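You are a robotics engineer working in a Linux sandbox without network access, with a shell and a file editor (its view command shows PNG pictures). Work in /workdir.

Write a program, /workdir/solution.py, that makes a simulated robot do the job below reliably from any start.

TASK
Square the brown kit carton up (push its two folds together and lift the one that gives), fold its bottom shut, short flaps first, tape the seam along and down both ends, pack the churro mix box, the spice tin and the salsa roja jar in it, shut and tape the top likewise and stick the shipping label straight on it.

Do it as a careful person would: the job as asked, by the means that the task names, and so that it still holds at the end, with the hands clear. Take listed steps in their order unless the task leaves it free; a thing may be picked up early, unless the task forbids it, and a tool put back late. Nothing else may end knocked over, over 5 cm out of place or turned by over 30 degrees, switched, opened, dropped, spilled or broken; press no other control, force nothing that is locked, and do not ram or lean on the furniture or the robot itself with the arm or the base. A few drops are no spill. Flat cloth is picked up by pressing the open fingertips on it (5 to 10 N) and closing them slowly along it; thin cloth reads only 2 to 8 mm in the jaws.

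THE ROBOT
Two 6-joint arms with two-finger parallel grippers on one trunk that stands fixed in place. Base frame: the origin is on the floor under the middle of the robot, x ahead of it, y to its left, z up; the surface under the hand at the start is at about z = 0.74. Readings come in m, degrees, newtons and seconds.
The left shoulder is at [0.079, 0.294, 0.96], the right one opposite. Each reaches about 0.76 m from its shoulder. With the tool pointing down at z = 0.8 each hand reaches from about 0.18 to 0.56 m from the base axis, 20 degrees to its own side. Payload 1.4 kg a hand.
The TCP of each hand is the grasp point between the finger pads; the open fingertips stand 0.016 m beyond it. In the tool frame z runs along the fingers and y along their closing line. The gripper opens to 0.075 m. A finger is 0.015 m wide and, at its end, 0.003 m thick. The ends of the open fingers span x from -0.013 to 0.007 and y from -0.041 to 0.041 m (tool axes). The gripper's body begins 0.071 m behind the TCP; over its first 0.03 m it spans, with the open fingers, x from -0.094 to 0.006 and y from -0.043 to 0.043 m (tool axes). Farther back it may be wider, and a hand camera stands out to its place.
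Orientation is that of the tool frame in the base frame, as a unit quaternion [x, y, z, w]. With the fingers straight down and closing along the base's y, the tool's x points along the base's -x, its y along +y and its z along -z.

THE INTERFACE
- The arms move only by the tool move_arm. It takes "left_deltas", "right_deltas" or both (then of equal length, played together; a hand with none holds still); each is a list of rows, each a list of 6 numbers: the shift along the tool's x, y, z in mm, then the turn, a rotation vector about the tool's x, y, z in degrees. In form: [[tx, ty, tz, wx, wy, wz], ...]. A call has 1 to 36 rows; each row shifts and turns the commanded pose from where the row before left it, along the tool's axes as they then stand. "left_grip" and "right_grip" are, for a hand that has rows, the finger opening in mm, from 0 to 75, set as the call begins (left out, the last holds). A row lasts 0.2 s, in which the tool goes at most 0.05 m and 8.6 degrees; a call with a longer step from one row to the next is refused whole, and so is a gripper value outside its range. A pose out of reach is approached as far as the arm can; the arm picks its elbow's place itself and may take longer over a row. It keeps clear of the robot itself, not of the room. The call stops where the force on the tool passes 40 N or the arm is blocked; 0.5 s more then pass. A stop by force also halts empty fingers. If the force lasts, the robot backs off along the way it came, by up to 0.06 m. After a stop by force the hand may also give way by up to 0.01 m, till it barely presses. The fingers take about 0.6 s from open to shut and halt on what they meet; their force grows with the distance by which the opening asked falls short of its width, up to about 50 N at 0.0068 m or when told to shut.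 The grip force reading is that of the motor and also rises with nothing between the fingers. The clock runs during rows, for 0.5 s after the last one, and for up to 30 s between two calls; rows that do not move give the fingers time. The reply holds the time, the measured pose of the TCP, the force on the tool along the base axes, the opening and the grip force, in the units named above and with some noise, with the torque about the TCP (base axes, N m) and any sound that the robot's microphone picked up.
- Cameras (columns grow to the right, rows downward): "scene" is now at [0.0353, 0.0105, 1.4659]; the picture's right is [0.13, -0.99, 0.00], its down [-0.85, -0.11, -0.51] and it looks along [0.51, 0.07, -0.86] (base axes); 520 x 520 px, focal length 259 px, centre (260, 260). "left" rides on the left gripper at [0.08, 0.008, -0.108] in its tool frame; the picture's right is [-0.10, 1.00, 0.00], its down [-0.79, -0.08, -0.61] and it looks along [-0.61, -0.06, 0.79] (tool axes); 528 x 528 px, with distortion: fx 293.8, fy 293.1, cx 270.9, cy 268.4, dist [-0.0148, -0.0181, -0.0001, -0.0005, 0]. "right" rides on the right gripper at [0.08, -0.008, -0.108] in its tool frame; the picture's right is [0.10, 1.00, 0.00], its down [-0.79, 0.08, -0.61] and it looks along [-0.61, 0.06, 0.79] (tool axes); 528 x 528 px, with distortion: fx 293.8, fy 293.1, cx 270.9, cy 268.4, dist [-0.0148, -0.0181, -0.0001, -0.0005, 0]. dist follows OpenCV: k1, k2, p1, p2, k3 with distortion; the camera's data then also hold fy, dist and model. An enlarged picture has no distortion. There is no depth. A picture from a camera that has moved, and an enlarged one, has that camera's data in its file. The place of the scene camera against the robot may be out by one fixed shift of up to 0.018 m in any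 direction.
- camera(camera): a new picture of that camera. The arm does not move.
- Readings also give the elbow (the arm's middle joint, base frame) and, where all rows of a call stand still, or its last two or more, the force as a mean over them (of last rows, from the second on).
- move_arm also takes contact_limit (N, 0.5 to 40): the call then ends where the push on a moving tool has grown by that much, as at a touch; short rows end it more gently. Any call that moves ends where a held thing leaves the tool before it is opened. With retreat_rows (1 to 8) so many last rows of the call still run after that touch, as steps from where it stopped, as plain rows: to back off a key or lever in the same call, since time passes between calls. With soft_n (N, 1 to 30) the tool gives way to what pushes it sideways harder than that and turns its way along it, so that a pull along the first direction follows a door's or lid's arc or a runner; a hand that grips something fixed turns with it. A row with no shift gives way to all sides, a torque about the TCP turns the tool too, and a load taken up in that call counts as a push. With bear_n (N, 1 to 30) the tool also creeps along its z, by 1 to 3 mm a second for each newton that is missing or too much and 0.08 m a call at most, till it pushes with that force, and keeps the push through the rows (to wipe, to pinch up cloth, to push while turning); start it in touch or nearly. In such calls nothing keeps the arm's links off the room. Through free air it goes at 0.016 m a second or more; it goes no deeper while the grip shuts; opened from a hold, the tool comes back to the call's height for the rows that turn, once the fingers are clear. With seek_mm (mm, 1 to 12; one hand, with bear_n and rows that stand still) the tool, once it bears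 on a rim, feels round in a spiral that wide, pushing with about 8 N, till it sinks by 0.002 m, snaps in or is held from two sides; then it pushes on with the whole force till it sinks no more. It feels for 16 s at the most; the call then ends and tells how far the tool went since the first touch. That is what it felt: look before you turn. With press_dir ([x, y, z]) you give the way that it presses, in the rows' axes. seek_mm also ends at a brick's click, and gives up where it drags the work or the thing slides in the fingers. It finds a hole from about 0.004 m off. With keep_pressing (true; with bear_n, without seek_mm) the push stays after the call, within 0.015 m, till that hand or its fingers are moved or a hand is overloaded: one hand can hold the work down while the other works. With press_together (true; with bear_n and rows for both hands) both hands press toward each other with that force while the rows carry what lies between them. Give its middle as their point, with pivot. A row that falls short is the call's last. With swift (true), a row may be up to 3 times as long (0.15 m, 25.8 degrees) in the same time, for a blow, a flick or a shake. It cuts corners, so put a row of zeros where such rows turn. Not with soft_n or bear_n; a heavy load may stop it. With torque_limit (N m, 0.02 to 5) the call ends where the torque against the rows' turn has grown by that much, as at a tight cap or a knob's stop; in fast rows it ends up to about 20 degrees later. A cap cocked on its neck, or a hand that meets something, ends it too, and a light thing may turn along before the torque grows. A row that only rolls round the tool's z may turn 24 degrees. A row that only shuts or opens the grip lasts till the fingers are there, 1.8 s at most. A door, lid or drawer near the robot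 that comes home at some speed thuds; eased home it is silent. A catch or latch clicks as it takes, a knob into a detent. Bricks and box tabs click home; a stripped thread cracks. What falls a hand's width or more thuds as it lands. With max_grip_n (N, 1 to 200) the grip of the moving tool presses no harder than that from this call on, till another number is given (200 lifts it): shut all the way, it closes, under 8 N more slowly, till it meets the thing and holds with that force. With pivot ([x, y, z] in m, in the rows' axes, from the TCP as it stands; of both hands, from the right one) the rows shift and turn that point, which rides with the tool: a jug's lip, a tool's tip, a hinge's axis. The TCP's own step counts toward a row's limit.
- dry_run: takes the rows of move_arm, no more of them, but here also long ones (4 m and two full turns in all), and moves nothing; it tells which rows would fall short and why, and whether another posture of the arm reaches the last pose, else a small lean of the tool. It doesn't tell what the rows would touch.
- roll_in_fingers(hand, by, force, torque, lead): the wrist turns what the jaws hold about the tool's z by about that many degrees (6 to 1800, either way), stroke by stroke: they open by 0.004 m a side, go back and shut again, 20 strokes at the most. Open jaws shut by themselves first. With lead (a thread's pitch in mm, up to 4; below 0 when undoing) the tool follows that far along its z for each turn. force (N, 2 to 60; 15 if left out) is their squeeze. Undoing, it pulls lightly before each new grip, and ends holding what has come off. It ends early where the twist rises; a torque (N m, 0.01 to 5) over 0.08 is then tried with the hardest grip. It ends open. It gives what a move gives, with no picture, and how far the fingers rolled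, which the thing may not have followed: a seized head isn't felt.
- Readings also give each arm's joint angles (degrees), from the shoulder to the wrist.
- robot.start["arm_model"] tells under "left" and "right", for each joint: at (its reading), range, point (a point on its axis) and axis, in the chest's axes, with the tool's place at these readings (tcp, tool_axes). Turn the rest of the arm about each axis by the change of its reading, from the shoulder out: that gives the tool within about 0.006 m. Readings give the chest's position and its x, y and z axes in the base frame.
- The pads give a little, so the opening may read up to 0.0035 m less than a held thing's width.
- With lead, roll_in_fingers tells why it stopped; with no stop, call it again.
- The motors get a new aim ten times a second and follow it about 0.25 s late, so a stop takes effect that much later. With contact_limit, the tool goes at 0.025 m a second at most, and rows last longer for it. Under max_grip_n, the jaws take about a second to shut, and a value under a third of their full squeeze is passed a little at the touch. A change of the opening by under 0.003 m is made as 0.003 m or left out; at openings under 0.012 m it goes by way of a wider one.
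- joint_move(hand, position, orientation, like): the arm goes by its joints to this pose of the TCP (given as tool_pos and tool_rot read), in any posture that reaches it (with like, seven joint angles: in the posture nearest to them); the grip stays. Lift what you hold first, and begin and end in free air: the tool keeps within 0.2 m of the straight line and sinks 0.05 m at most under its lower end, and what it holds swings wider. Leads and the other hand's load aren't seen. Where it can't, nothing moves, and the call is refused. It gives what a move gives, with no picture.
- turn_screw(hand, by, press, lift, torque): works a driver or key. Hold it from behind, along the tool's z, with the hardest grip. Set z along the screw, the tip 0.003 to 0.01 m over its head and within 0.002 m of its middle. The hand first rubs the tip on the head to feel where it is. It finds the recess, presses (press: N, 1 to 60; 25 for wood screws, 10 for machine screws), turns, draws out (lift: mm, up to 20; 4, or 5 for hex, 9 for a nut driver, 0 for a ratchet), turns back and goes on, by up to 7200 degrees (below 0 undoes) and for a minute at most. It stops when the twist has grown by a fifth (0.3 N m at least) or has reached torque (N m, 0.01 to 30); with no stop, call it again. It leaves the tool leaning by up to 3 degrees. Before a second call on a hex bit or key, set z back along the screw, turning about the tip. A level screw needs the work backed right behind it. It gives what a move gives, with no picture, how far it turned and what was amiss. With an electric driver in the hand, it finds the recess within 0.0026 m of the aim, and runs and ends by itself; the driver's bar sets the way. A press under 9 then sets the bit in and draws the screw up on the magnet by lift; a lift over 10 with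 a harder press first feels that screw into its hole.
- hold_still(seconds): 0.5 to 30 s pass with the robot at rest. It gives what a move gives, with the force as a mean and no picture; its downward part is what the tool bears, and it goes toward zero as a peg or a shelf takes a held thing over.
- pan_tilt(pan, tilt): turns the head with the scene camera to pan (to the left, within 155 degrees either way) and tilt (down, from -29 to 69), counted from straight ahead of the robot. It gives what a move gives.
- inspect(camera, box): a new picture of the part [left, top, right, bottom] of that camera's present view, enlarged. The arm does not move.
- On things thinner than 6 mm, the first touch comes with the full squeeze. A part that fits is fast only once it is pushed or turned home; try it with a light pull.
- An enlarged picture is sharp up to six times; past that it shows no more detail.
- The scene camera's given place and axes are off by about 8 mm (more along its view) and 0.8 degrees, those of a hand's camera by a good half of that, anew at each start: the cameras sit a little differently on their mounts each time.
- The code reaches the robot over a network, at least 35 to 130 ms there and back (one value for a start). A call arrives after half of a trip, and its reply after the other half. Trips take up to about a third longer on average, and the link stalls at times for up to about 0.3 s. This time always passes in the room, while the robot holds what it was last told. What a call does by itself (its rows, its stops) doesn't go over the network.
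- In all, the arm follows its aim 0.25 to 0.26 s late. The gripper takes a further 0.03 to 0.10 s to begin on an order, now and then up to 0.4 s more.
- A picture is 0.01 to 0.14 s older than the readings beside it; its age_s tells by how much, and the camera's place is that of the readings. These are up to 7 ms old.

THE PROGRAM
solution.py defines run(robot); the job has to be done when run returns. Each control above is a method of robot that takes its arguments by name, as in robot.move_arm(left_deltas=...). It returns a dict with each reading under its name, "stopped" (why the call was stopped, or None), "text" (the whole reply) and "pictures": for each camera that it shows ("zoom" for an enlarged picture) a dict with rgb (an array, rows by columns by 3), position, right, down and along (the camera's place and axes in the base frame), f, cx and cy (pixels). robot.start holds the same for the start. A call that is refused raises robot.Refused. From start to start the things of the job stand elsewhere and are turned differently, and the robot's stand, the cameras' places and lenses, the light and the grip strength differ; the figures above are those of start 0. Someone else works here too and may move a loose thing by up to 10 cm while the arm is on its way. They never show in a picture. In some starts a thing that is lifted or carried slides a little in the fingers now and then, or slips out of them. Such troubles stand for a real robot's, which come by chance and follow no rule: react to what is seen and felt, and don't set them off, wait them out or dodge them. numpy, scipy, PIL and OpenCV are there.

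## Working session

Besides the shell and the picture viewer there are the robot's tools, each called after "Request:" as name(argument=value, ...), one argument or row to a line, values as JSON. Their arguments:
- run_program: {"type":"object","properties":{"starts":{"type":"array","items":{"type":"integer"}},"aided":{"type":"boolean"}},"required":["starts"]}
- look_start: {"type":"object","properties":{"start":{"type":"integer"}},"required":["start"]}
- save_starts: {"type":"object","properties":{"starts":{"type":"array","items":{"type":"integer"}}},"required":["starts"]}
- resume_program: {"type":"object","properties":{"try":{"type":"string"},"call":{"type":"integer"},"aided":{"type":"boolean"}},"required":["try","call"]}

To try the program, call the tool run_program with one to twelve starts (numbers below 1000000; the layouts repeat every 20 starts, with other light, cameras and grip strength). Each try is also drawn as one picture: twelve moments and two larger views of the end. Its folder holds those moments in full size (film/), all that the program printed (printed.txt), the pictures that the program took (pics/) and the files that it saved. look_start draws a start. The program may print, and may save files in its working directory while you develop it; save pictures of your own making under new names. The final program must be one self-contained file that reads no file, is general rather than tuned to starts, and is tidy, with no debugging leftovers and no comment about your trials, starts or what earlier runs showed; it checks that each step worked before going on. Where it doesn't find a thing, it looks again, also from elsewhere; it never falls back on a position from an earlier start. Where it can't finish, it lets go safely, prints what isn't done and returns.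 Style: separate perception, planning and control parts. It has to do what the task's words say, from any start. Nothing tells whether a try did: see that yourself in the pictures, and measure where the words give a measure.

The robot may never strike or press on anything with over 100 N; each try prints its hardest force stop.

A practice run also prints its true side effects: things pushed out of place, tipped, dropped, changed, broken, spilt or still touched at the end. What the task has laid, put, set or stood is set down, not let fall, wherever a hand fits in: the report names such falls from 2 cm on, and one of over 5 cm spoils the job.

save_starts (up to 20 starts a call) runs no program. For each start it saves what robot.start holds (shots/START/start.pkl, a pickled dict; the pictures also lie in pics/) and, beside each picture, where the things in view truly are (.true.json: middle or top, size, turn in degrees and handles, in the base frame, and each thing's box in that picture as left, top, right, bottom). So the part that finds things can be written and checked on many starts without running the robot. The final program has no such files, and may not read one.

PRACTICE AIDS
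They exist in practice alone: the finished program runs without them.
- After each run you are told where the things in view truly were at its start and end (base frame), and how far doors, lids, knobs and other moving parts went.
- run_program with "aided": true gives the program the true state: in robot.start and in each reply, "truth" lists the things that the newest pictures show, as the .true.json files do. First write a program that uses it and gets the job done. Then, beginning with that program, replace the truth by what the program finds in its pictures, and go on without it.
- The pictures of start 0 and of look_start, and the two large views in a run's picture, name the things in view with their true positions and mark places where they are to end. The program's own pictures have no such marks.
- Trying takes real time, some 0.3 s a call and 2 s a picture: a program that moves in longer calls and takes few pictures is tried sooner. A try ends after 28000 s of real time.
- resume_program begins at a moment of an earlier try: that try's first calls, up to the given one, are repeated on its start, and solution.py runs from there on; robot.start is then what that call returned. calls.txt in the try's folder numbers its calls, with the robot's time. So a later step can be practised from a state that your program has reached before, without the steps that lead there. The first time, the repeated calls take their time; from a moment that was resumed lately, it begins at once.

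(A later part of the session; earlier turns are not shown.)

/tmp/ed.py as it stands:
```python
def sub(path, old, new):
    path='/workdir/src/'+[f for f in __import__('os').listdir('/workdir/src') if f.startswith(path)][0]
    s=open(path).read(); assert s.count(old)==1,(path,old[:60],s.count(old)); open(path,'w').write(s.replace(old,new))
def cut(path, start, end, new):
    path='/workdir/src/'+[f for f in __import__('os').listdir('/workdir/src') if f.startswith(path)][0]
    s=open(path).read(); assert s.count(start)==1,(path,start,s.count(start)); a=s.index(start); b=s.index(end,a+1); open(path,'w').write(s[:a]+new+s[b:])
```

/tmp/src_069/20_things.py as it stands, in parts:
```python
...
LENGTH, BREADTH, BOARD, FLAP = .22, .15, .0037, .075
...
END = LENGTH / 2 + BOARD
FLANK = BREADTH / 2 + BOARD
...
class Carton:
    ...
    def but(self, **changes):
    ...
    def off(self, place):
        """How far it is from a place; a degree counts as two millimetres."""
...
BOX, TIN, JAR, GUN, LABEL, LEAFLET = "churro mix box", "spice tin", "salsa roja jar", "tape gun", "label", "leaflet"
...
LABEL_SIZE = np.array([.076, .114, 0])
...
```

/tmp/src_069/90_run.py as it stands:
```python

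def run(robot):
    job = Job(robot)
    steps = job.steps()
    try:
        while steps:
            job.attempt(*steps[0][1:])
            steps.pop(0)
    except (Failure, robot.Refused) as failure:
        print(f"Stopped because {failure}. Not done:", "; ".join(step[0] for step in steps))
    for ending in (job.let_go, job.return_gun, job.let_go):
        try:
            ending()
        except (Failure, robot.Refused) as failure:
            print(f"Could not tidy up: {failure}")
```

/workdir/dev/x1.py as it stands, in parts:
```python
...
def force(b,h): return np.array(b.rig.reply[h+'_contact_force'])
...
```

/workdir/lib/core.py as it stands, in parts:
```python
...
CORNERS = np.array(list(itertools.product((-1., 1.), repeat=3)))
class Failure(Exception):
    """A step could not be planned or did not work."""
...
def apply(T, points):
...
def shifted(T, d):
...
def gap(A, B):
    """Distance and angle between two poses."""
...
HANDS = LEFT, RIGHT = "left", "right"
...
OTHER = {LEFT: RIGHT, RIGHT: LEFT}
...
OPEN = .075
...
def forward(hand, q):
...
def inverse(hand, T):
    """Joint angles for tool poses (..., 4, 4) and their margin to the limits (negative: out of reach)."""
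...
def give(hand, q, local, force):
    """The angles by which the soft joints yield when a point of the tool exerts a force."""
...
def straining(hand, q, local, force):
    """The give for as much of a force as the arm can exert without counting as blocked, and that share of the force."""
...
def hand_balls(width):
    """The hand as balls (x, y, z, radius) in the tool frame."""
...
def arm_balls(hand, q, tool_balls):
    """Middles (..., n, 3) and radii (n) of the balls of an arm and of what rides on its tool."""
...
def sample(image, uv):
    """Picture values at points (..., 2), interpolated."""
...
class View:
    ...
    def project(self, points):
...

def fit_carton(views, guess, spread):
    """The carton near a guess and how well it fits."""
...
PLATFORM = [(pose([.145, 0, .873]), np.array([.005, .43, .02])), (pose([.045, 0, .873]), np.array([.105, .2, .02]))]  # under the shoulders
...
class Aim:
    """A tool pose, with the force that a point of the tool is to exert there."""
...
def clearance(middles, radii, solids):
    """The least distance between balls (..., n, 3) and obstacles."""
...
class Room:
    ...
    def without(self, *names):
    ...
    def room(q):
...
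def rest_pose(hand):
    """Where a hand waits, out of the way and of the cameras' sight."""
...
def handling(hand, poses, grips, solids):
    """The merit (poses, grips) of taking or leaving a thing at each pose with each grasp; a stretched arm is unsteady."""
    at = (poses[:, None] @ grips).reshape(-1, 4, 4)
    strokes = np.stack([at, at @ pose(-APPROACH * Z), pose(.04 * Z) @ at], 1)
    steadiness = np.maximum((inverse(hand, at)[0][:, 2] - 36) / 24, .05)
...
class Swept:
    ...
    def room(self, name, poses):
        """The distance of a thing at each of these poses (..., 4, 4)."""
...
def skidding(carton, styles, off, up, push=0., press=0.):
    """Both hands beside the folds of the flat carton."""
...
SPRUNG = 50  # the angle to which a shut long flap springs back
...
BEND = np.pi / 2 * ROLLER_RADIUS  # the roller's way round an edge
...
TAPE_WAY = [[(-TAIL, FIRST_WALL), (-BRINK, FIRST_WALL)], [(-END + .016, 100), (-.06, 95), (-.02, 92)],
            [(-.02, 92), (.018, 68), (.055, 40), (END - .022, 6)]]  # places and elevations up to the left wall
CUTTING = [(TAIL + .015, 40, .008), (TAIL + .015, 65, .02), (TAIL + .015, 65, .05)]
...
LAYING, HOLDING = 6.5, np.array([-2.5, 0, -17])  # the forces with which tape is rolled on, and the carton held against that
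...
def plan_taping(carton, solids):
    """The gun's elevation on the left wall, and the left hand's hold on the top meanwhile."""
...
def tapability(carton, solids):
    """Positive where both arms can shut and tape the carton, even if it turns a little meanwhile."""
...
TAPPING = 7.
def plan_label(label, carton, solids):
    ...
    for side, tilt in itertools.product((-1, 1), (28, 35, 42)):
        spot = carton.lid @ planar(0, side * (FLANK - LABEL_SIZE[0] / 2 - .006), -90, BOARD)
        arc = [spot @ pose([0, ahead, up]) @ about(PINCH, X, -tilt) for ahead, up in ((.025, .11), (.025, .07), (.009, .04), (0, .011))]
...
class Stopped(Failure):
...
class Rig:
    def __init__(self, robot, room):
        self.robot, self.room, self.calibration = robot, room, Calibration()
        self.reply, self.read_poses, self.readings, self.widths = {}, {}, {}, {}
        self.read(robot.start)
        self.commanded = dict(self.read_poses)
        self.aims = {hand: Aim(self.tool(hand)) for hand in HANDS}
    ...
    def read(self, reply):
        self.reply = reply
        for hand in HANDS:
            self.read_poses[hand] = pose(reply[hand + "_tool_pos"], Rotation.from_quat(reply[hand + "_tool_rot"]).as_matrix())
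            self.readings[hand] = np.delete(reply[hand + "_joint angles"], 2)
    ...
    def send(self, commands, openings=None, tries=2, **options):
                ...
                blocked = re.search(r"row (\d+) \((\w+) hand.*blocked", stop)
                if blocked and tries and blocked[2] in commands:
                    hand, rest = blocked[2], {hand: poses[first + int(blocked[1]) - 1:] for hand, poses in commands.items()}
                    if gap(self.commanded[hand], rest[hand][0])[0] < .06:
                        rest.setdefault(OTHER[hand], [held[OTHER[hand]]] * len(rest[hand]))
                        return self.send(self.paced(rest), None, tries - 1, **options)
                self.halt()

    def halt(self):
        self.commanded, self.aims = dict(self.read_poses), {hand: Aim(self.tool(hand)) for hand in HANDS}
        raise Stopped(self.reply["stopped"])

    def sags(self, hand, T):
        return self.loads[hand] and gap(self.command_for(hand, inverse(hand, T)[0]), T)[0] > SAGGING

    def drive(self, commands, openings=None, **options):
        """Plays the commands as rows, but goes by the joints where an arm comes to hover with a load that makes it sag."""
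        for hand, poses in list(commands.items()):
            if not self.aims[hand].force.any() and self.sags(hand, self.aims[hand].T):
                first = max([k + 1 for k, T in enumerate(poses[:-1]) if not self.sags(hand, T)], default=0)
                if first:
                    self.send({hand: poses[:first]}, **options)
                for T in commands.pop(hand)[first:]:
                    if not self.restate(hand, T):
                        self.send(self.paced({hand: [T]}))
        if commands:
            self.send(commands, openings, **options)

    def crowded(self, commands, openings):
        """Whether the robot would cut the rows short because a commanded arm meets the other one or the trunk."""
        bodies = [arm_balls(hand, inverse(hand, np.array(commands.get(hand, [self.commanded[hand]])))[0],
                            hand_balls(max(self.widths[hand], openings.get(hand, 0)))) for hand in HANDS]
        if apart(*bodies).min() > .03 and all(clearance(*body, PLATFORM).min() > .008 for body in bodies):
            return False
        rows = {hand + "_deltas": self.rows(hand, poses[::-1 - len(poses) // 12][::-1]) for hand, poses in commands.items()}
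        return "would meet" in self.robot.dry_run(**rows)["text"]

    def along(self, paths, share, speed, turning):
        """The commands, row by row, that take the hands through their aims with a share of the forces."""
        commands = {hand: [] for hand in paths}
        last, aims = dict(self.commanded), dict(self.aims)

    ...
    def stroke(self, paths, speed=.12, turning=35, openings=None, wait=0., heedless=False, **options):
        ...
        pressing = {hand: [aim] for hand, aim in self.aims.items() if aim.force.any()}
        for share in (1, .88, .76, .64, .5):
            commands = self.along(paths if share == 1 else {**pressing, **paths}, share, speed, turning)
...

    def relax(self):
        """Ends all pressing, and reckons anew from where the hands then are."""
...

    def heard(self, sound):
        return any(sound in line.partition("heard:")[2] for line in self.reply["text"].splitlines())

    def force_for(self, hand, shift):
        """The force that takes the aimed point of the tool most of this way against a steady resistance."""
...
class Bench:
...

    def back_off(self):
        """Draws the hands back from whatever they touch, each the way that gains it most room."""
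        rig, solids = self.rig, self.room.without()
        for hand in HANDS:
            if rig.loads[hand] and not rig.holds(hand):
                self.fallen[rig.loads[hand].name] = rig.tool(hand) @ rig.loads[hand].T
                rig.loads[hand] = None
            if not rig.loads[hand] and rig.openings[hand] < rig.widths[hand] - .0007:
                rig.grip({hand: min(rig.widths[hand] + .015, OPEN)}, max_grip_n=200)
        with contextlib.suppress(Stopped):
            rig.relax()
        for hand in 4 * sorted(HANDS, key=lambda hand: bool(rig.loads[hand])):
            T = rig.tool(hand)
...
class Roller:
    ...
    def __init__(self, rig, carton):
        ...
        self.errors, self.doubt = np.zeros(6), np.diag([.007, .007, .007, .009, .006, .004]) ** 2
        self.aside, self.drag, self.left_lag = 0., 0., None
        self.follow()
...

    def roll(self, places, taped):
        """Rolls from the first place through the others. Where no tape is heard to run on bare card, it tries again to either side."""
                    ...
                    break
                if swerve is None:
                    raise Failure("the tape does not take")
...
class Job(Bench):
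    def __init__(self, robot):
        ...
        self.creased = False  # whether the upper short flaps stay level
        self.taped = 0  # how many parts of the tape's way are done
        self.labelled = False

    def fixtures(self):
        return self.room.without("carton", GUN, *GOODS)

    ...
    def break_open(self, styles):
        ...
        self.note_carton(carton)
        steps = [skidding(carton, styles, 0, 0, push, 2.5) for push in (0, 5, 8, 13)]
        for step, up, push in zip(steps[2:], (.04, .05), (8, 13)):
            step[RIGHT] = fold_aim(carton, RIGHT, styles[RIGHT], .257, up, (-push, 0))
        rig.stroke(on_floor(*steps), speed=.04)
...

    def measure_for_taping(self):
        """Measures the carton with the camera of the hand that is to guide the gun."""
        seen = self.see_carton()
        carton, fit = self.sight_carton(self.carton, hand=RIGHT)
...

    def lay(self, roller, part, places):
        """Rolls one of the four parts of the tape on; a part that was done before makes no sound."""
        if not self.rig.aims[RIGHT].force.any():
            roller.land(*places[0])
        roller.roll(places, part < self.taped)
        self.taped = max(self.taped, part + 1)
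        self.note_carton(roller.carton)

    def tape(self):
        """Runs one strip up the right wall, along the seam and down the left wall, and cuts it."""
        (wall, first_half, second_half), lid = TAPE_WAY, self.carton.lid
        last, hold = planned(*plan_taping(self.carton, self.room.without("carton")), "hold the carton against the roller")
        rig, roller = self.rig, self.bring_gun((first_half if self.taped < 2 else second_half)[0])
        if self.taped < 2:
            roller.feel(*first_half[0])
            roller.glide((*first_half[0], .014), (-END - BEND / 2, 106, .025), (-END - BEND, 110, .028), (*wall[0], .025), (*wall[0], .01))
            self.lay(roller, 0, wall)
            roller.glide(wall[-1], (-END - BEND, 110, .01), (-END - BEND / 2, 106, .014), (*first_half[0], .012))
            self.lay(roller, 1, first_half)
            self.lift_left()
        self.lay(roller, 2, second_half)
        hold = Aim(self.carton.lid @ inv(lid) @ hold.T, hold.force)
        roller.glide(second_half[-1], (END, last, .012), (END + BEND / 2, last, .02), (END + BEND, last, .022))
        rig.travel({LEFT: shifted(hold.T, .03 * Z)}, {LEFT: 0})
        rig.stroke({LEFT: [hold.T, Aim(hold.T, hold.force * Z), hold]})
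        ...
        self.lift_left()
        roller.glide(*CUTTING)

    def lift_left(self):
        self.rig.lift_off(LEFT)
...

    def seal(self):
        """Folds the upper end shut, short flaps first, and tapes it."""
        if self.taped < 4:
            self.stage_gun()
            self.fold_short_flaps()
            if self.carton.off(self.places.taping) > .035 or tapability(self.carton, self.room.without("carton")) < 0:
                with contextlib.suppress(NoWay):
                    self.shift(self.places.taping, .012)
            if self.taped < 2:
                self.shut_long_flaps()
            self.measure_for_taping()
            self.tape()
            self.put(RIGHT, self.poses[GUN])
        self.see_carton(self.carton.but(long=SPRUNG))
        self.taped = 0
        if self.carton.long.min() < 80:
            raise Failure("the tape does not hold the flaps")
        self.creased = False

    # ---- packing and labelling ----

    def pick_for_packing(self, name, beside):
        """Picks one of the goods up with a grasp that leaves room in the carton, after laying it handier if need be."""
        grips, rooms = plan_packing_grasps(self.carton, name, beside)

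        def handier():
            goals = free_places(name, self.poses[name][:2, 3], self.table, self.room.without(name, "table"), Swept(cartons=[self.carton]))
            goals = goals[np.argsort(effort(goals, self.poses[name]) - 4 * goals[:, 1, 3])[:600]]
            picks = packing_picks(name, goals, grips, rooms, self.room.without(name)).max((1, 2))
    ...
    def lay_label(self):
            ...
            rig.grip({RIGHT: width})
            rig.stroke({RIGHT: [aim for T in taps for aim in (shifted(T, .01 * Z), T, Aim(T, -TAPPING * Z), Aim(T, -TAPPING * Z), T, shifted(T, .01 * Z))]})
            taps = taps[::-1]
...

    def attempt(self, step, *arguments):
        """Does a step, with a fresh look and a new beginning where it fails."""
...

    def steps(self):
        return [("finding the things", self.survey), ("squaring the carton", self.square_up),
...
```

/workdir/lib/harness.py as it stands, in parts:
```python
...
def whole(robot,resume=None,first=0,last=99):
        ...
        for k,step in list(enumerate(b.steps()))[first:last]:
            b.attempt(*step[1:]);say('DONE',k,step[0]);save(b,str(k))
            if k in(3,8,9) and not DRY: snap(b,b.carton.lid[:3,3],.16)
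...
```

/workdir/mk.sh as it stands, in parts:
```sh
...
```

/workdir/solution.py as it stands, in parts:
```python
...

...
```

```bash
cd /workdir; cat > /tmp/e1.py <<'EOF'
exec(open('/tmp/ed.py').read())
sub('52','''    at = (poses[:, None] @ grips).reshape(-1, 4, 4)
    strokes''','''    at, solids = (poses[:, None] @ grips).reshape(-1, 4, 4), solids + [(T, half + .01) for T, half in PLATFORM]
    strokes''')
cut('60','''        for share in (1, .88, .76, .64, .5):''','''    def relax(self):''','''        free = not pressing and not any(aim.force.any() for path in paths.values() for aim in path)
        for share in (1, .88, .76, .64, .5):
            commands = self.along(paths if share == 1 else {**pressing, **paths}, share, speed, turning)
            crowded = not heedless and self.crowded(commands, openings or {})
            if free or not crowded:
                break
        else:
            raise Failure("the robot is in its own way")
        self.aims.update({hand: path[-1] for hand, path in paths.items()})
        self.shares.update(dict.fromkeys(commands, share))
        self.sounds, rest = "", round(wait / ROW_TIME)
        self.drive(self.paced({hand: poses + poses[-1:] * rest for hand, poses in commands.items()}), openings, **options)
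        for hand in commands:
            if crowded and not self.restate(hand, self.commanded[hand]):
                self.commanded[hand] = self.command_for(hand, self.angles(hand))

''')
sub('60','''        self.reply, self.read_poses, self.readings, self.widths = {}, {}, {}, {}
''','''        self.reply, self.read_poses, self.readings, self.widths = {}, {}, {}, {}
        self.sounds = ""  # since the last stroke began
''')
sub('60','''        self.reply = reply
''','''        self.reply = reply
        self.sounds += " ".join(re.findall(r"heard:(.*)", reply.get("text", "")))
''')
sub('60','''    def heard(self, sound):
        return any(sound in line.partition("heard:")[2] for line in self.reply["text"].splitlines())

''','')
cut('60','''                if blocked and tries and blocked[2] in commands:''','''    def crowded(self''','''                if blocked and tries and blocked[2] in commands:
                    hand, rest = blocked[2], {hand: poses[first + int(blocked[1]) - 1:] for hand, poses in commands.items()}
                    rest = {OTHER[hand]: rest.get(OTHER[hand], [held[OTHER[hand]]] * len(rest[hand])), hand: rest[hand]}
                    load, distance = self.loads[hand], gap(self.commanded[hand], rest[hand][0])[0]
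                    if load and distance < .06 + .007 * load.weight:
                        return self.hop(rest)
                    if distance < .06:
                        return self.send(self.paced(rest), None, tries - 1, **options)
                self.halt()

    def hop(self, commands):
        """Plays the commands as moves of the joints, which do not end for an arm's sagging."""
        for poses in zip(*commands.values()):
            for hand, T in zip(commands, poses):
                if (np.array(gap(self.commanded[hand], T)) > [.002, .5]).any() and not self.restate(hand, T):
                    self.send(self.paced({hand: [T]}), tries=0)

    def halt(self):
        self.commanded, self.aims = dict(self.read_poses), {hand: Aim(self.tool(hand)) for hand in HANDS}
        raise Stopped(self.reply["stopped"])

    def sags(self, hand, aim):
        """Whether its load keeps the arm so far from its command that it may count as blocked."""
        load, q = self.loads[hand], inverse(hand, aim.T)[0]
        if load is None:
            return False
        ahead = give(hand, q, load.middle, load.weight * Z) + straining(hand, q, aim.at, aim.force + 1e-9)[0]
        return gap(forward(hand, q + ahead - self.calibration.offsets[hand]), aim.T)[0] > SAGGING + .006 * np.linalg.norm(aim.force)

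    def drive(self, commands, openings=None, **options):
        """Plays the commands as rows, but goes by the joints where a load makes an arm sag."""
        for hand, poses in list(commands.items()):
            aim = self.aims[hand]
            if self.sags(hand, aim) and not (aim.force.any() and len(commands) > 1):
                first = max([k + 1 for k, T in enumerate(poses[:-1]) if not (aim.force.any() or self.sags(hand, Aim(T)))], default=0)
                if first:
                    self.send({hand: poses[:first]}, **options)
                self.hop({hand: commands.pop(hand)[first:]})
        if commands:
            self.send(commands, openings, **options)

''')
# roller
sub('75','self.aside, self.drag, self.left_lag = 0., 0., None','self.aside, self.drag, self.left_lag = -.003, 0., None')
cut('75','''    def roll(self, places, taped):''','''                if swerve is None:''','''    def roll(self, places, bare):
        """Rolls from the first place through the others. Where no tape is heard to run on bare card, it tries again to either side."""
        for start, end in zip(places, places[1:]):
            for swerve in (0, -.013, .026, None):
                self.bear(*end, LAYING + .5 * bool(swerve), rolling=True)
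                if "rip" in self.rig.sounds or not bare(start[0], end[0]):
                    break
''')
# perception
sub('35','''def fit_carton(views, guess, spread):''','''def find_gaps(view, carton):
    """The places along the seam, counted from its middle toward the left end, that are seen to be without tape."""
    alongs, across = np.linspace(.007 - END, END - .007, 22), np.array([-.05, -.042, -.012, -.007, .007, .012, .042, .05])
    uv = view.project(apply(carton.lid, [[(-along, y, BOARD) for y in across] for along in alongs]))
    blue, seen, seam = sample(view.blue, uv), sample(view.clear, uv).min(1) > .5, np.abs(across) < .02
    return alongs[seen & (np.median(blue[:, ~seam]) - blue[:, seam].mean(1) < .15)]


def fit_carton(views, guess, spread):''')
# job
sub('80','''        self.taped = 0  # how many parts of the tape's way are done
        self.labelled = False
''','''        self.taped = 0  # how many parts of the tape's way are done
        self.gaps, self.mendings = [], 0  # where the seam has stayed bare, and how often it was gone over
        self.labelled = False
        self.tries = 0  # at the present step
''')
sub('80','''        steps = [skidding(carton, styles, 0, 0, push, 2.5) for push in (0, 5, 8, 13)]
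        for step, up, push in zip(steps[2:], (.04, .05), (8, 13)):
''','''        pushes = (0, 5, 8, 13) if self.tries % 2 else (0, 8, 11, 14)
        steps = [skidding(carton, styles, 0, 0, push, 2.5) for push in pushes]
        for step, up, push in zip(steps[2:], (.04, .05), pushes[2:]):
''')
cut('80','''    def lay(self, roller, part, places):''','''        self.lay(roller, 2, second_half)''','''    def lay(self, roller, part, places):
        """Rolls one of the four parts of the tape on; a part that was done before makes no sound, but for its gaps."""
        if not self.rig.aims[RIGHT].force.any():
            roller.land(*places[0])
        roller.roll(places, lambda start, end: part >= self.taped or any(start + .022 < gap < end + .012 for gap in self.gaps))
        self.taped = max(self.taped, part + 1)
        self.note_carton(roller.carton)

    def tape(self):
        """Runs one strip up the right wall, along the seam and down the left wall, and cuts it."""
        (wall, first_half, second_half), lid = TAPE_WAY, self.carton.lid
        last, hold = planned(*plan_taping(self.carton, self.room.without("carton")), "hold the carton against the roller")
        whole = self.taped < 2 or min(self.gaps, default=0) < second_half[0][0]
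        rig, roller = self.rig, self.bring_gun((first_half if whole else second_half)[0])
        if self.taped < 2:
            roller.feel(*first_half[0])
            roller.glide((*first_half[0], .014), (-END - BEND / 2, 106, .025), (-END - BEND, 110, .028), (*wall[0], .025), (*wall[0], .01))
            self.lay(roller, 0, wall)
            roller.glide(wall[-1], (-END - BEND, 110, .01), (-END - BEND / 2, 106, .014), (*first_half[0], .012))
        if whole:
            self.lay(roller, 1, first_half)
        if not rig.idle(LEFT):
            self.lift_left()
''')
cut('80','''    def seal(self):''','''    # ---- packing and labelling''','''    def seal(self):
        """Folds the upper end shut, short flaps first, and tapes it; gaps in the tape are gone over again."""
        if self.taped < 4:
            self.stage_gun()
            self.fold_short_flaps()
            if self.carton.off(self.places.taping) > .035 or tapability(self.carton, self.room.without("carton")) < 0:
                with contextlib.suppress(NoWay):
                    self.shift(self.places.taping, .012)
            if self.taped < 2:
                self.shut_long_flaps()
            self.tape()
        while not self.tape_is_whole() and self.mendings < 3:
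            self.mendings += 1
            self.tape()
        if len(self.gaps):
            print("A part of the seam has stayed bare.")
        self.taped, self.creased, self.gaps, self.mendings = 0, False, [], 0

    def tape_is_whole(self):
        self.rest(*HANDS)
        self.see_carton(self.carton.but(long=SPRUNG))
        if self.carton.long.min() < 80:
            self.taped = 0
            raise Failure("the tape does not hold the flaps")
        self.gaps = find_gaps(self.rig.view("scene", apply(self.carton.lid, CORNERS * [.16, .12, .02])), self.carton)
        return not len(self.gaps)

''')
sub('80','''        (wall, first_half, second_half), lid = TAPE_WAY, self.carton.lid
''','''        self.measure_for_taping()
        (wall, first_half, second_half), lid = TAPE_WAY, self.carton.lid
''')
sub('80','''        roller.glide(*CUTTING)
''','''        roller.glide(*CUTTING)
        self.put(RIGHT, self.poses[GUN])
''')
sub('80','''Aim(T, -TAPPING * Z), T, shifted(T, .01 * Z))]})''','''Aim(T, -TAPPING * Z), T, shifted(T, .01 * Z))]},
                       speed=.08)''')
sub('56','side * (FLANK - LABEL_SIZE[0] / 2 - .006)','side * (FLANK - LABEL_SIZE[0] / 2 - .009)')
cut('80','''    def attempt(self, step''','''    def steps(self)''','''    def attempt(self, title, step, *arguments):
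        """Does a step, with a fresh look and a new beginning where it fails."""
        for self.tries in range(1, ATTEMPTS + 1):
            try:
                if self.tries > 1:
                    self.recover()
                return step(*arguments)
            except Failure as failure:
                if self.tries == ATTEMPTS:
                    raise
                print(f"At {self.rig.reply['clock']:.0f} s, {title}: {failure}. Trying again.")

''')
sub('70','''        rig, solids = self.rig, self.room.without()
        for hand in HANDS:
            if rig.loads[hand] and not rig.holds(hand):
                self.fallen[rig.loads[hand].name] = rig.tool(hand) @ rig.loads[hand].T
                rig.loads[hand] = None
            if not rig.loads[hand] and rig.openings[hand] < rig.widths[hand] - .0007:
                rig.grip({hand: min(rig.widths[hand] + .015, OPEN)}, max_grip_n=200)
        with contextlib.suppress(Stopped):
            rig.relax()
''','''        rig, solids = self.rig, self.room.without()
        self.note_slips()
        for hand in HANDS:
            if not rig.loads[hand] and rig.openings[hand] < rig.widths[hand] - .0007:
                rig.grip({hand: min(rig.widths[hand] + .015, OPEN)}, max_grip_n=200)
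        with contextlib.suppress(Stopped):
            rig.relax()
        if self.note_slips():
            rig.relax()
''')
sub('70','''    def back_off(self):''','''    def note_slips(self):
        """Notes where things have left the fingers, and tells whether any has."""
        rig = self.rig
        hands = [hand for hand in HANDS if rig.loads[hand] and not rig.holds(hand)]
        for hand in hands:
            self.fallen[rig.loads[hand].name] = rig.tool(hand) @ rig.loads[hand].T
            rig.loads[hand] = None
        return bool(hands)

    def back_off(self):''')
open('/workdir/src/90_run.py','w').write('''

def run(robot):
    job = Job(robot)
    steps = job.steps()
    try:
        while steps:
            job.attempt(*steps[0])
            steps.pop(0)
    except (Failure, robot.Refused) as failure:
        print(f"Stopped because {failure}. Not done:", "; ".join(step[0] for step in steps))
    for ending in [("letting go", job.let_go)] + steps[-1:] + [("letting go", job.let_go)] * bool(steps):
        try:
            job.attempt(*ending)
        except (Failure, robot.Refused) as failure:
            print(f"Could not finish {ending[0]}: {failure}.")
''')
EOF
python /tmp/e1.py && sed -i 's/b.attempt(\*step\[1:\])/b.attempt(*step)/; s/rig.heard(.rip.)/("rip" in rig.sounds)/' lib/harness.py && sed -i "s/    if not hasattr(job,'taped').*/    if not hasattr(job,'gaps'): job.gaps=[];job.mendings=0;job.tries=1;job.rig.sounds=''/" lib/harness.py; grep -n "heard\|attempt" lib/harness.py dry.py; grep -n "LABEL_SIZE\b.*=\|LENGTH.*=" src/20_things.py; grep -h "heard" runs/069_start58/stops.txt runs/069_start58/trace.txt | head -3; python - <<'EOF'
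import pickle
s=pickle.load(open('/workdir/shots/0/start.pkl','rb'));print([k for k in s]);print(s.get('text','')[:200])
EOF
```

```text
lib/harness.py:11:        if s.seen[k]<=2 or 'heard' in l: print(f'[{s.n}]  text:',l[:150])
lib/harness.py:29:                    if 'heard' in l and 'rip' not in l or not re.match(r'\s*(left|right|clock|chest|head|heard|pic|scene|truth|stopped|time|$)',l,re.I): s.odd(l)
lib/harness.py:88:            snd=' '.join(re.findall(r'[^.\n]*(?:heard|ound:|microphone)[^.\n]*',rig.reply['text']))
lib/harness.py:160:        c,fit=out;t=true_place(b);who=[f.name for f in traceback.extract_stack()[:-2] if f.name not in('g','attempt','see_carton','main','body','run','<module>','h')][-2:]
lib/harness.py:168:        init(e,*a);who=[f.name for f in traceback.extract_stack()[:-1] if f.name not in('g','attempt','main','body','run','<module>','send','logged')][-4:]
lib/harness.py:178:            b.attempt(*step);say('DONE',k,step[0]);save(b,str(k))
10:LENGTH, BREADTH, BOARD, FLAP = .22, .15, .0037, .075
98:LABEL_SIZE = np.array([.076, .114, 0])
202 342s bear/stroke/drive L lag[3 -6 -2] F[0 -1 18] w51 R lag[-0 9 11] F[0 -1 3] w22 | [360 -136 866] -89 90 c89 [91 94 91 95] heard: rip 
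204 346s glide/stroke/drive L lag[3 -6 -2] F[1 -2 17] w51 R lag[2 4 1] F[1 1 -1] w22 | [360 -136 866] -89 90 c89 [91 94 90 95] heard: snap 
207 349s bear/stroke/drive L lag[3 -6 -2] F[2 -2 19] w51 R lag[-4 1 3] F[7 0 -6] w22 | [360 -136 866] -89 90 c89 [91 94 90 95] heard: rip 
['stopped', 'text', 'clock', 'left_tool_pos', 'left_tool_rot', 'left_contact_force', 'left_moment', 'left_gripper_width', 'left_grasp_force', 'left_joint angles', 'left_elbow', 'right_tool_pos', 'right_tool_rot', 'right_contact_force', 'right_moment', 'right_gripper_width', 'right_grasp_force', 'right_joint angles', 'right_elbow', 'chest position', 'chest axes', 'head pan, tilt', 'pictures', 'arm_model']
clock: 0.0
left_tool_pos: [0.3349, 0.2051, 0.987]
left_tool_rot: [0.0, 1.0, 0.0, -0.008]
left_contact_force: [0.5, 1.0, -1.1]
left_moment: [-0.01, 0.03, -0.04]
left_gripper_width: 0.075
left_grasp_forgrep: runs/069_start58/stops.txt: No such file or directory
```

```bash
cd /workdir; cat > /tmp/e2.py <<'EOF'
exec(open('/tmp/ed.py').read())
sub('60','aim.force + 1e-9','aim.force')
cut('80','''        if self.taped < 4:
            self.stage_gun()''','''        while not self.tape_is_whole()''','''        if self.taped < 4:
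            self.stage_gun()
            self.fold_short_flaps()
            self.tape()
''')
sub('80','''        self.measure_for_taping()
        (wall,''','''        self.prepare_taping()
        (wall,''')
cut('80','''    def measure_for_taping(self):''','''        seen = self.see_carton()''','''    def prepare_taping(self):
        """Brings the carton within both arms' reach, shuts it, and measures it with the camera of the hand that is to guide the gun."""
        if self.carton.off(self.places.taping) > .035 or tapability(self.carton, self.room.without("carton")) < 0:
            with contextlib.suppress(NoWay):
                self.shift(self.places.taping, .012)
        if self.taped < 2:
            self.shut_long_flaps()
''')
sub('90','''    for ending in [("letting go", job.let_go)] + steps[-1:] + [("letting go", job.let_go)] * bool(steps):
''','''    for ending in (("letting go", job.let_go), ("putting the tape gun back", job.return_gun), ("letting go", job.let_go)):
''')
EOF
python /tmp/e2.py; ./mk.sh; python - <<'EOF'
import sys; sys.path.insert(0,'/workdir/lib')
from core import *
big=[(T,h+.01) for T,h in PLATFORM]
for h in HANDS:
    q=inverse(h,rest_pose(h))[0];print(clearance(*arm_balls(h,q,hand_balls(OPEN)),big))
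EOF
grep -n "joint_move\|def dry_run" dry.py; time N=6 ./dd 0 11
```

```text
0.03169811472458793
0.03169811472458793
== 0
[734 1123s]  confirm label False [579 175 -97] None
== time 1183 cpu 175 pics 143 beyond []
== 11
[748 1120s]  confirm label False [645 31 -74] None
== time 1179 cpu 159 pics 145 beyond []
real	2m59.444s
user	5m34.267s
sys	0m5.711s
```

```bash
cd /workdir; grep -E "DONE|bare|Trying" /tmp/d0.txt /tmp/d11.txt; grep -n "def " dry.py lib/mock*.py 2>/dev/null | head -40
```

```text
/tmp/d0.txt:[21 21s] DONE 0 finding the things
/tmp/d0.txt:[65 126s] DONE 1 squaring the carton
/tmp/d0.txt:[75 153s] DONE 2 standing it bottom up
/tmp/d0.txt:A part of the seam has stayed bare.
/tmp/d0.txt:[352 549s] DONE 3 shutting and taping its bottom
/tmp/d0.txt:[369 597s] DONE 4 turning it over
/tmp/d0.txt:[405 641s] DONE 5 packing the churro mix box
/tmp/d0.txt:[420 664s] DONE 6 packing the spice tin
/tmp/d0.txt:[435 688s] DONE 7 packing the salsa roja jar
/tmp/d0.txt:A part of the seam has stayed bare.
/tmp/d0.txt:[723 1109s] DONE 8 shutting and taping its top
/tmp/d0.txt:[754 1165s] DONE 9 sticking the label on
/tmp/d0.txt:[768 1180s] DONE 10 putting the tape gun back
/tmp/d11.txt:[21 18s] DONE 0 finding the things
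/tmp/d11.txt:[63 122s] DONE 1 squaring the carton
/tmp/d11.txt:[73 148s] DONE 2 standing it bottom up
/tmp/d11.txt:A part of the seam has stayed bare.
/tmp/d11.txt:[369 560s] DONE 3 shutting and taping its bottom
/tmp/d11.txt:[386 605s] DONE 4 turning it over
/tmp/d11.txt:[410 638s] DONE 5 packing the churro mix box
/tmp/d11.txt:[425 658s] DONE 6 packing the spice tin
/tmp/d11.txt:[440 678s] DONE 7 packing the salsa roja jar
/tmp/d11.txt:A part of the seam has stayed bare.
/tmp/d11.txt:[729 1087s] DONE 8 shutting and taping its top
/tmp/d11.txt:[768 1160s] DONE 9 sticking the label on
/tmp/d11.txt:[782 1175s] DONE 10 putting the tape gun back
lib/mock.py:8:    def __init__(s,lay):
lib/mock.py:14:    def tick(s):
lib/mock.py:16:    def reply(s):
lib/mock.py:25:    def real(s,h):
lib/mock.py:29:    def move_arm(s,**k):
lib/mock.py:50:    def joint_move(s,hand,position,orientation,like): s.tick();s.t+=1;s.T[hand]=pose(position,Rotation.from_quat(orientation).as_matrix());return s.reply()
lib/mock.py:51:    def dry_run(s,**k): print('dry_run at',round(s.t),s.job and [f.name for f in __import__('traceback').extract_stack()][-5:-3]);return dict(text='every row is in reach')
lib/mock.py:52:    def hold_still(s,seconds): s.tick();assert .5<=seconds<=30;s.t+=seconds;return s.reply()
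lib/mock.py:53:    def pan_tilt(s,**k): s.tick();s.t+=1;return s.reply()
lib/mock.py:54:    def camera(s,camera):
lib/mock.py:57:    def inspect(s,camera,box):
lib/mock.py:61:    def shot(s,T,f):
lib/mock.py:63:        def pr(P): p=(np.asarray(P,float)-T[:3,3])@T[:3,:3];return p[...,:2]/np.maximum(p[...,2:],.02)*f+259.5,p[...,2]
lib/mock.py:64:        def face(F,col,bias=0):
```

```bash
cd /workdir; ./mk.sh; cp lib/core.py solution.py; rm -rf /tmp/src_070; cp -r src /tmp/src_070; head -30 solution.py; grep -n "open(\|pickle\|truth" solution.py; df -h /workdir | tail -1
```

```text
"""Sets up, packs, tapes and labels the kit carton with two arms.

Lengths are in metres, angles in degrees, poses are 4 x 4 matrices in the base frame.
"""
import contextlib
import copy
import heapq
import itertools
import re

import cv2
import numpy as np
from scipy.optimize import least_squares
from scipy.spatial.transform import Rotation

# ======================================================================================
# Geometry
# ======================================================================================

X, Y, Z = np.eye(3)
CORNERS = np.array(list(itertools.product((-1., 1.), repeat=3)))


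class Failure(Exception):
    """A step could not be planned or did not work."""


def unit(v):
    v = np.asarray(v, float)
    return v / np.linalg.norm(v, axis=-1, keepdims=True)
2895:    def break_open(self, styles):
2921:            self.break_open(styles)
/dev/vda        252G   14G   68G  17% /
```

Request:
run_program(
  starts=[60,61,62,63,65,67,68,71,74,76,77,78],
  aided=false,
)

```text
start 60: the program ran to its end; ended at 119 s after 78 calls; force stops 0; side effects: none; picture: runs/070_start60/film.png
truly, at the start (base frame, m): brown kit carton middle [0.371, -0.08, 0.742], turned -73.0 degrees; churro mix box middle [0.433, 0.207, 0.759], turned 23.0 degrees; brown kit carton inside top [0.328, -0.093, 0.818], turned -73.0 degrees; spice tin middle [0.299, 0.126, 0.756], turned 25.0 degrees; salsa roja jar middle [0.494, 0.386, 0.76], turned -111.0 degrees; shipping label middle [0.582, 0.175, 0.815], turned -97.0 degrees; brown kit carton left bottom flap middle [0.28, -0.071, 0.748], turned to 0.0 degrees (shut 90.0, open 0.0); brown kit carton front bottom flap middle [0.286, -0.106, 0.742], turned to 0.0 degrees (shut 90.0, open 0.0); brown kit carton left wall middle [0.361, -0.047, 0.748], turned to 2.0 degrees (shut 90.0, open 0.0); brown kit carton back bottom flap middle [0.329, -0.249, 0.751], turned to 0.0 degrees (shut 90.0, open 0.0); brown kit carton back wall middle [0.414, -0.224, 0.751], turned to 178.0 degrees (shut 90.0, open 0.0); brown kit carton left top flap middle [0.442, -0.022, 0.748], turned to 0.0 degrees (shut 90.0, open 0.0); brown kit carton front top flap middle [0.456, -0.055, 0.742], turned to 0.0 degrees (shut 90.0, open 0.0); brown kit carton back top flap middle [0.499, -0.198, 0.751], turned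 to 0.0 degrees (shut 90.0, open 0.0); label feeder middle [0.608, 0.171, 0.777], turned -97.0 degrees; red tape gun middle [0.436, -0.404, 0.769], turned 0.0 degrees
truly, at the end (base frame, m): brown kit carton middle [0.371, -0.08, 0.742], turned -73.0 degrees; churro mix box middle [0.433, 0.207, 0.759], turned 23.0 degrees; brown kit carton inside top [0.328, -0.093, 0.818], turned -73.0 degrees; spice tin middle [0.299, 0.126, 0.756], turned 25.0 degrees; salsa roja jar middle [0.494, 0.386, 0.76], turned -111.0 degrees; shipping label middle [0.582, 0.175, 0.815], turned -97.0 degrees; red tape gun middle [0.436, -0.404, 0.769], turned 0.0 degrees; brown kit carton right bottom flap middle [0.343, -0.282, 0.744], turned to -0.0 degrees (shut 90.0, open 0.0); folded teal t-shirt middle [0.426, 0.788, 0.791], turned -90.0 degrees; brown kit carton back bottom flap middle [0.329, -0.249, 0.751], turned to 0.0 degrees (shut 90.0, open 0.0); folded teal t-shirt middle [0.428, 0.795, 0.771], turned -89.0 degrees; folded teal t-shirt middle [0.416, 0.789, 0.75], turned -91.0 degrees; brown kit carton right wall middle [0.425, -0.257, 0.744], turned to 2.0 degrees (shut 90.0, open 0.0)
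truly, parts that move: brown kit carton left bottom flap turns from 90 (shut) to 0 (open) degrees: 0 at the start, 0 to 0 on the way, 0 at the end; brown kit carton front bottom flap turns from 90 (shut) to 0 (open) degrees: 0 at the start, 0 to 0 on the way, 0 at the end; brown kit carton left wall turns from 90 (shut) to 0 (open) degrees: 2 at the start, 2 to 2 on the way, 2 at the end; brown kit carton back bottom flap turns from 90 (shut) to 0 (open) degrees: 0 at the start, 0 to 0 on the way, 0 at the end; brown kit carton back wall turns from 90 (shut) to 0 (open) degrees: 178 at the start, 178 to 178 on the way, 178 at the end; brown kit carton left top flap turns from 90 (shut) to 0 (open) degrees: 0 at the start, 0 to 0 on the way, 0 at the end; brown kit carton front top flap turns from 90 (shut) to 0 (open) degrees: 0 at the start, 0 to 0 on the way, 0 at the end; brown kit carton back top flap turns from 90 (shut) to 0 (open) degrees: 0 at the start, 0 to 0 on the way, 0 at the end
At 15 s, finding the things: the right hand does not arrive. Trying again.
At 34 s, finding the things: the right hand does not arrive. Trying again.
At 52 s, finding the things: the right hand does not arrive. Trying again.
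At 67 s, finding the things: the right hand does not arrive. Trying again.
At 82 s, finding the things: the right hand does not arrive. Trying again.
At 98 s, finding the things: the right hand does not arrive. Trying again.
Stopped because the right hand does not arrive. Not done: finding the things; squaring the carton; standing it bottom up; shutting and taping its bottom; turning it over; packing the churro mix box; packing the spice tin; packing the salsa roja jar; shutting and taping its top; sticking the label on; putting the tape gun back

start 61: the program ran to its end; ended at 831 s after 510 calls; force stops 0; side effects: none; picture: runs/070_start61/film.png
truly, at the start (base frame, m): brown kit carton middle [0.501, -0.141, 0.742], turned -88.0 degrees; churro mix box middle [0.502, 0.069, 0.759], turned 76.0 degrees; brown kit carton inside top [0.456, -0.143, 0.818], turned -88.0 degrees; spice tin middle [0.408, 0.051, 0.756], turned -102.0 degrees; salsa roja jar middle [0.453, 0.182, 0.76], turned 157.0 degrees; shipping label middle [0.615, 0.09, 0.815], turned -77.0 degrees; brown kit carton front bottom flap middle [0.412, -0.145, 0.742], turned to 0.0 degrees (shut 90.0, open 0.0); brown kit carton back bottom flap middle [0.418, -0.295, 0.751], turned to 0.0 degrees (shut 90.0, open 0.0); brown kit carton left bottom flap middle [0.415, -0.11, 0.748], turned to 0.0 degrees (shut 90.0, open 0.0); brown kit carton left wall middle [0.5, -0.106, 0.748], turned to 2.0 degrees (shut 90.0, open 0.0); brown kit carton back wall middle [0.507, -0.291, 0.751], turned to 178.0 degrees (shut 90.0, open 0.0); brown kit carton front top flap middle [0.59, -0.138, 0.742], turned to 0.0 degrees (shut 90.0, open 0.0); brown kit carton left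 top flap middle [0.584, -0.103, 0.748], turned to 0.0 degrees (shut 90.0, open 0.0); brown kit carton back top flap middle [0.596, -0.287, 0.751], turned to 0.0 degrees (shut 90.0, open 0.0); label feeder middle [0.641, 0.096, 0.777], turned -77.0 degrees; carton leaflet middle [0.76, -0.233, 0.873], turned -97.0 degrees
truly, at the end (base frame, m): brown kit carton middle [0.529, -0.128, 0.792], turned -86.0 degrees; shipping label middle [0.415, -0.142, 0.845], turned -176.0 degrees; folded teal t-shirt middle [0.526, 0.688, 0.791], turned -90.0 degrees; folded teal t-shirt middle [0.528, 0.695, 0.771], turned -89.0 degrees; brown kit carton right top flap middle [0.456, -0.21, 0.839], turned to 90.0 degrees (shut 90.0, open 0.0); brown kit carton right wall middle [0.46, -0.248, 0.792], turned to 87.5 degrees (shut 90.0, open 0.0); folded teal t-shirt middle [0.516, 0.689, 0.75], turned -91.0 degrees
truly, parts that move: brown kit carton front bottom flap turns from 90 (shut) to 0 (open) degrees: 0 at the start, -1.6 to 90.3 on the way, 90 at the end; brown kit carton back bottom flap turns from 90 (shut) to 0 (open) degrees: 0 at the start, -11.2 to 90.3 on the way, 90 at the end; brown kit carton left bottom flap turns from 90 (shut) to 0 (open) degrees: 0 at the start, -1.4 to 151 on the way, 89.7 at the end; brown kit carton left wall turns from 90 (shut) to 0 (open) degrees: 2 at the start, 2 to 135 on the way, 87.5 at the end; brown kit carton back wall turns from 90 (shut) to 0 (open) degrees: 178 at the start, 45 to 178 on the way, 92.5 at the end; brown kit carton front top flap turns from 90 (shut) to 0 (open) degrees: 0 at the start, -10 to 90.4 on the way, 90.3 at the end; brown kit carton left top flap turns from 90 (shut) to 0 (open) degrees: 0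 at the start, -1.3 to 154.4 on the way, 92.8 at the end; brown kit carton back top flap turns from 90 (shut) to 0 (open) degrees: 0 at the start, -1.2 to 90.4 on the way, 90.3 at the end

start 62: the program ran to its end; ended at 1062 s after 739 calls; force stops 1, the hardest at 40 N; side effects: none; picture: runs/070_start62/film.png
truly, at the start (base frame, m): brown kit carton middle [0.5, -0.18, 0.742], turned -90.0 degrees; churro mix box middle [0.492, 0.045, 0.759], turned -94.0 degrees; brown kit carton inside top [0.455, -0.18, 0.818], turned -90.0 degrees; spice tin middle [0.384, 0.017, 0.756], turned -20.0 degrees; salsa roja jar middle [0.474, 0.177, 0.76], turned 121.0 degrees; shipping label middle [0.615, 0.075, 0.815], turned -90.0 degrees; brown kit carton back bottom flap middle [0.411, -0.33, 0.751], turned to 0.0 degrees (shut 90.0, open 0.0); brown kit carton front bottom flap middle [0.411, -0.18, 0.742], turned to 0.0 degrees (shut 90.0, open 0.0); brown kit carton left bottom flap middle [0.415, -0.145, 0.748], turned to 0.0 degrees (shut 90.0, open 0.0); brown kit carton back wall middle [0.5, -0.33, 0.751], turned to 178.0 degrees (shut 90.0, open 0.0); brown kit carton left wall middle [0.5, -0.145, 0.748], turned to 2.0 degrees (shut 90.0, open 0.0); brown kit carton back top flap middle [0.589, -0.33, 0.751], turned to 0.0 degrees (shut 90.0, open 0.0); brown kit carton front top flap middle [0.589, -0.18, 0.742], turned to 0.0 degrees (shut 90.0, open 0.0); brown kit carton left top flap middle [0.585, -0.145, 0.748], turned to 0.0 degrees (shut 90.0, open 0.0); folded teal t-shirt middle [0.526, 0.638, 0.791], turned -90.0 degrees; folded teal t-shirt middle [0.528, 0.645, 0.771], turned -89.0 degrees
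truly, at the end (base frame, m): brown kit carton middle [0.523, -0.134, 0.792], turned -92.0 degrees; salsa roja jar middle [0.484, -0.123, 0.764], turned -156.0 degrees; shipping label middle [0.615, 0.075, 0.815], turned -90.0 degrees; folded teal t-shirt middle [0.526, 0.638, 0.791], turned -90.0 degrees; folded teal t-shirt middle [0.528, 0.645, 0.771], turned -89.0 degrees; red tape gun middle [0.517, -0.594, 0.769], turned 10.0 degrees; folded teal t-shirt middle [0.516, 0.639, 0.75], turned -91.0 degrees; brown kit carton right top flap middle [0.442, -0.207, 0.84], turned to 88.5 degrees (shut 90.0, open 0.0)
truly, parts that move: brown kit carton back bottom flap turns from 90 (shut) to 0 (open) degrees: 0 at the start, -11 to 90.4 on the way, 90 at the end; brown kit carton front bottom flap turns from 90 (shut) to 0 (open) degrees: 0 at the start, -4.5 to 90.4 on the way, 90 at the end; brown kit carton left bottom flap turns from 90 (shut) to 0 (open) degrees: 0 at the start, 0 to 155.1 on the way, 89.7 at the end; brown kit carton back wall turns from 90 (shut) to 0 (open) degrees: 178 at the start, 45 to 178 on the way, 92.5 at the end; brown kit carton left wall turns from 90 (shut) to 0 (open) degrees: 2 at the start, 2 to 135 on the way, 87.5 at the end; brown kit carton back top flap turns from 90 (shut) to 0 (open) degrees: 0 at the start, -2.5 to 81.6 on the way, 43.8 at the end; brown kit carton front top flap turns from 90 (shut) to 0 (open) degrees: 0 at the start, -11.1 to 90.4 on the way, 53.3 at the end; brown kit carton left top flap turns from 90 (shut) to 0 (open) degrees: 0 at the start, -0.1 to 145.8 on the way, 88.8 at the end
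At 270 s, shutting and taping its bottom: the fingers have slipped off a long flap. Trying again.
At 681 s, shutting and taping its top: a long flap does not give. Trying again.
At 754 s, shutting and taping its top: a long flap does not give. Trying again.
At 810 s, shutting and taping its top: a long flap does not give. Trying again.
At 869 s, shutting and taping its top: a long flap does not give. Trying again.
At 923 s, shutting and taping its top: stopped in row 4 (left hand): the force on the tool passed its limit at 40 N (the readings are from after the stop); the commanded pose is now the measured one. Trying again.
At 978 s, shutting and taping its top: a long flap does not give. Trying again.
Stopped because a long flap does not give. Not done: shutting and taping its top; sticking the label on; putting the tape gun back

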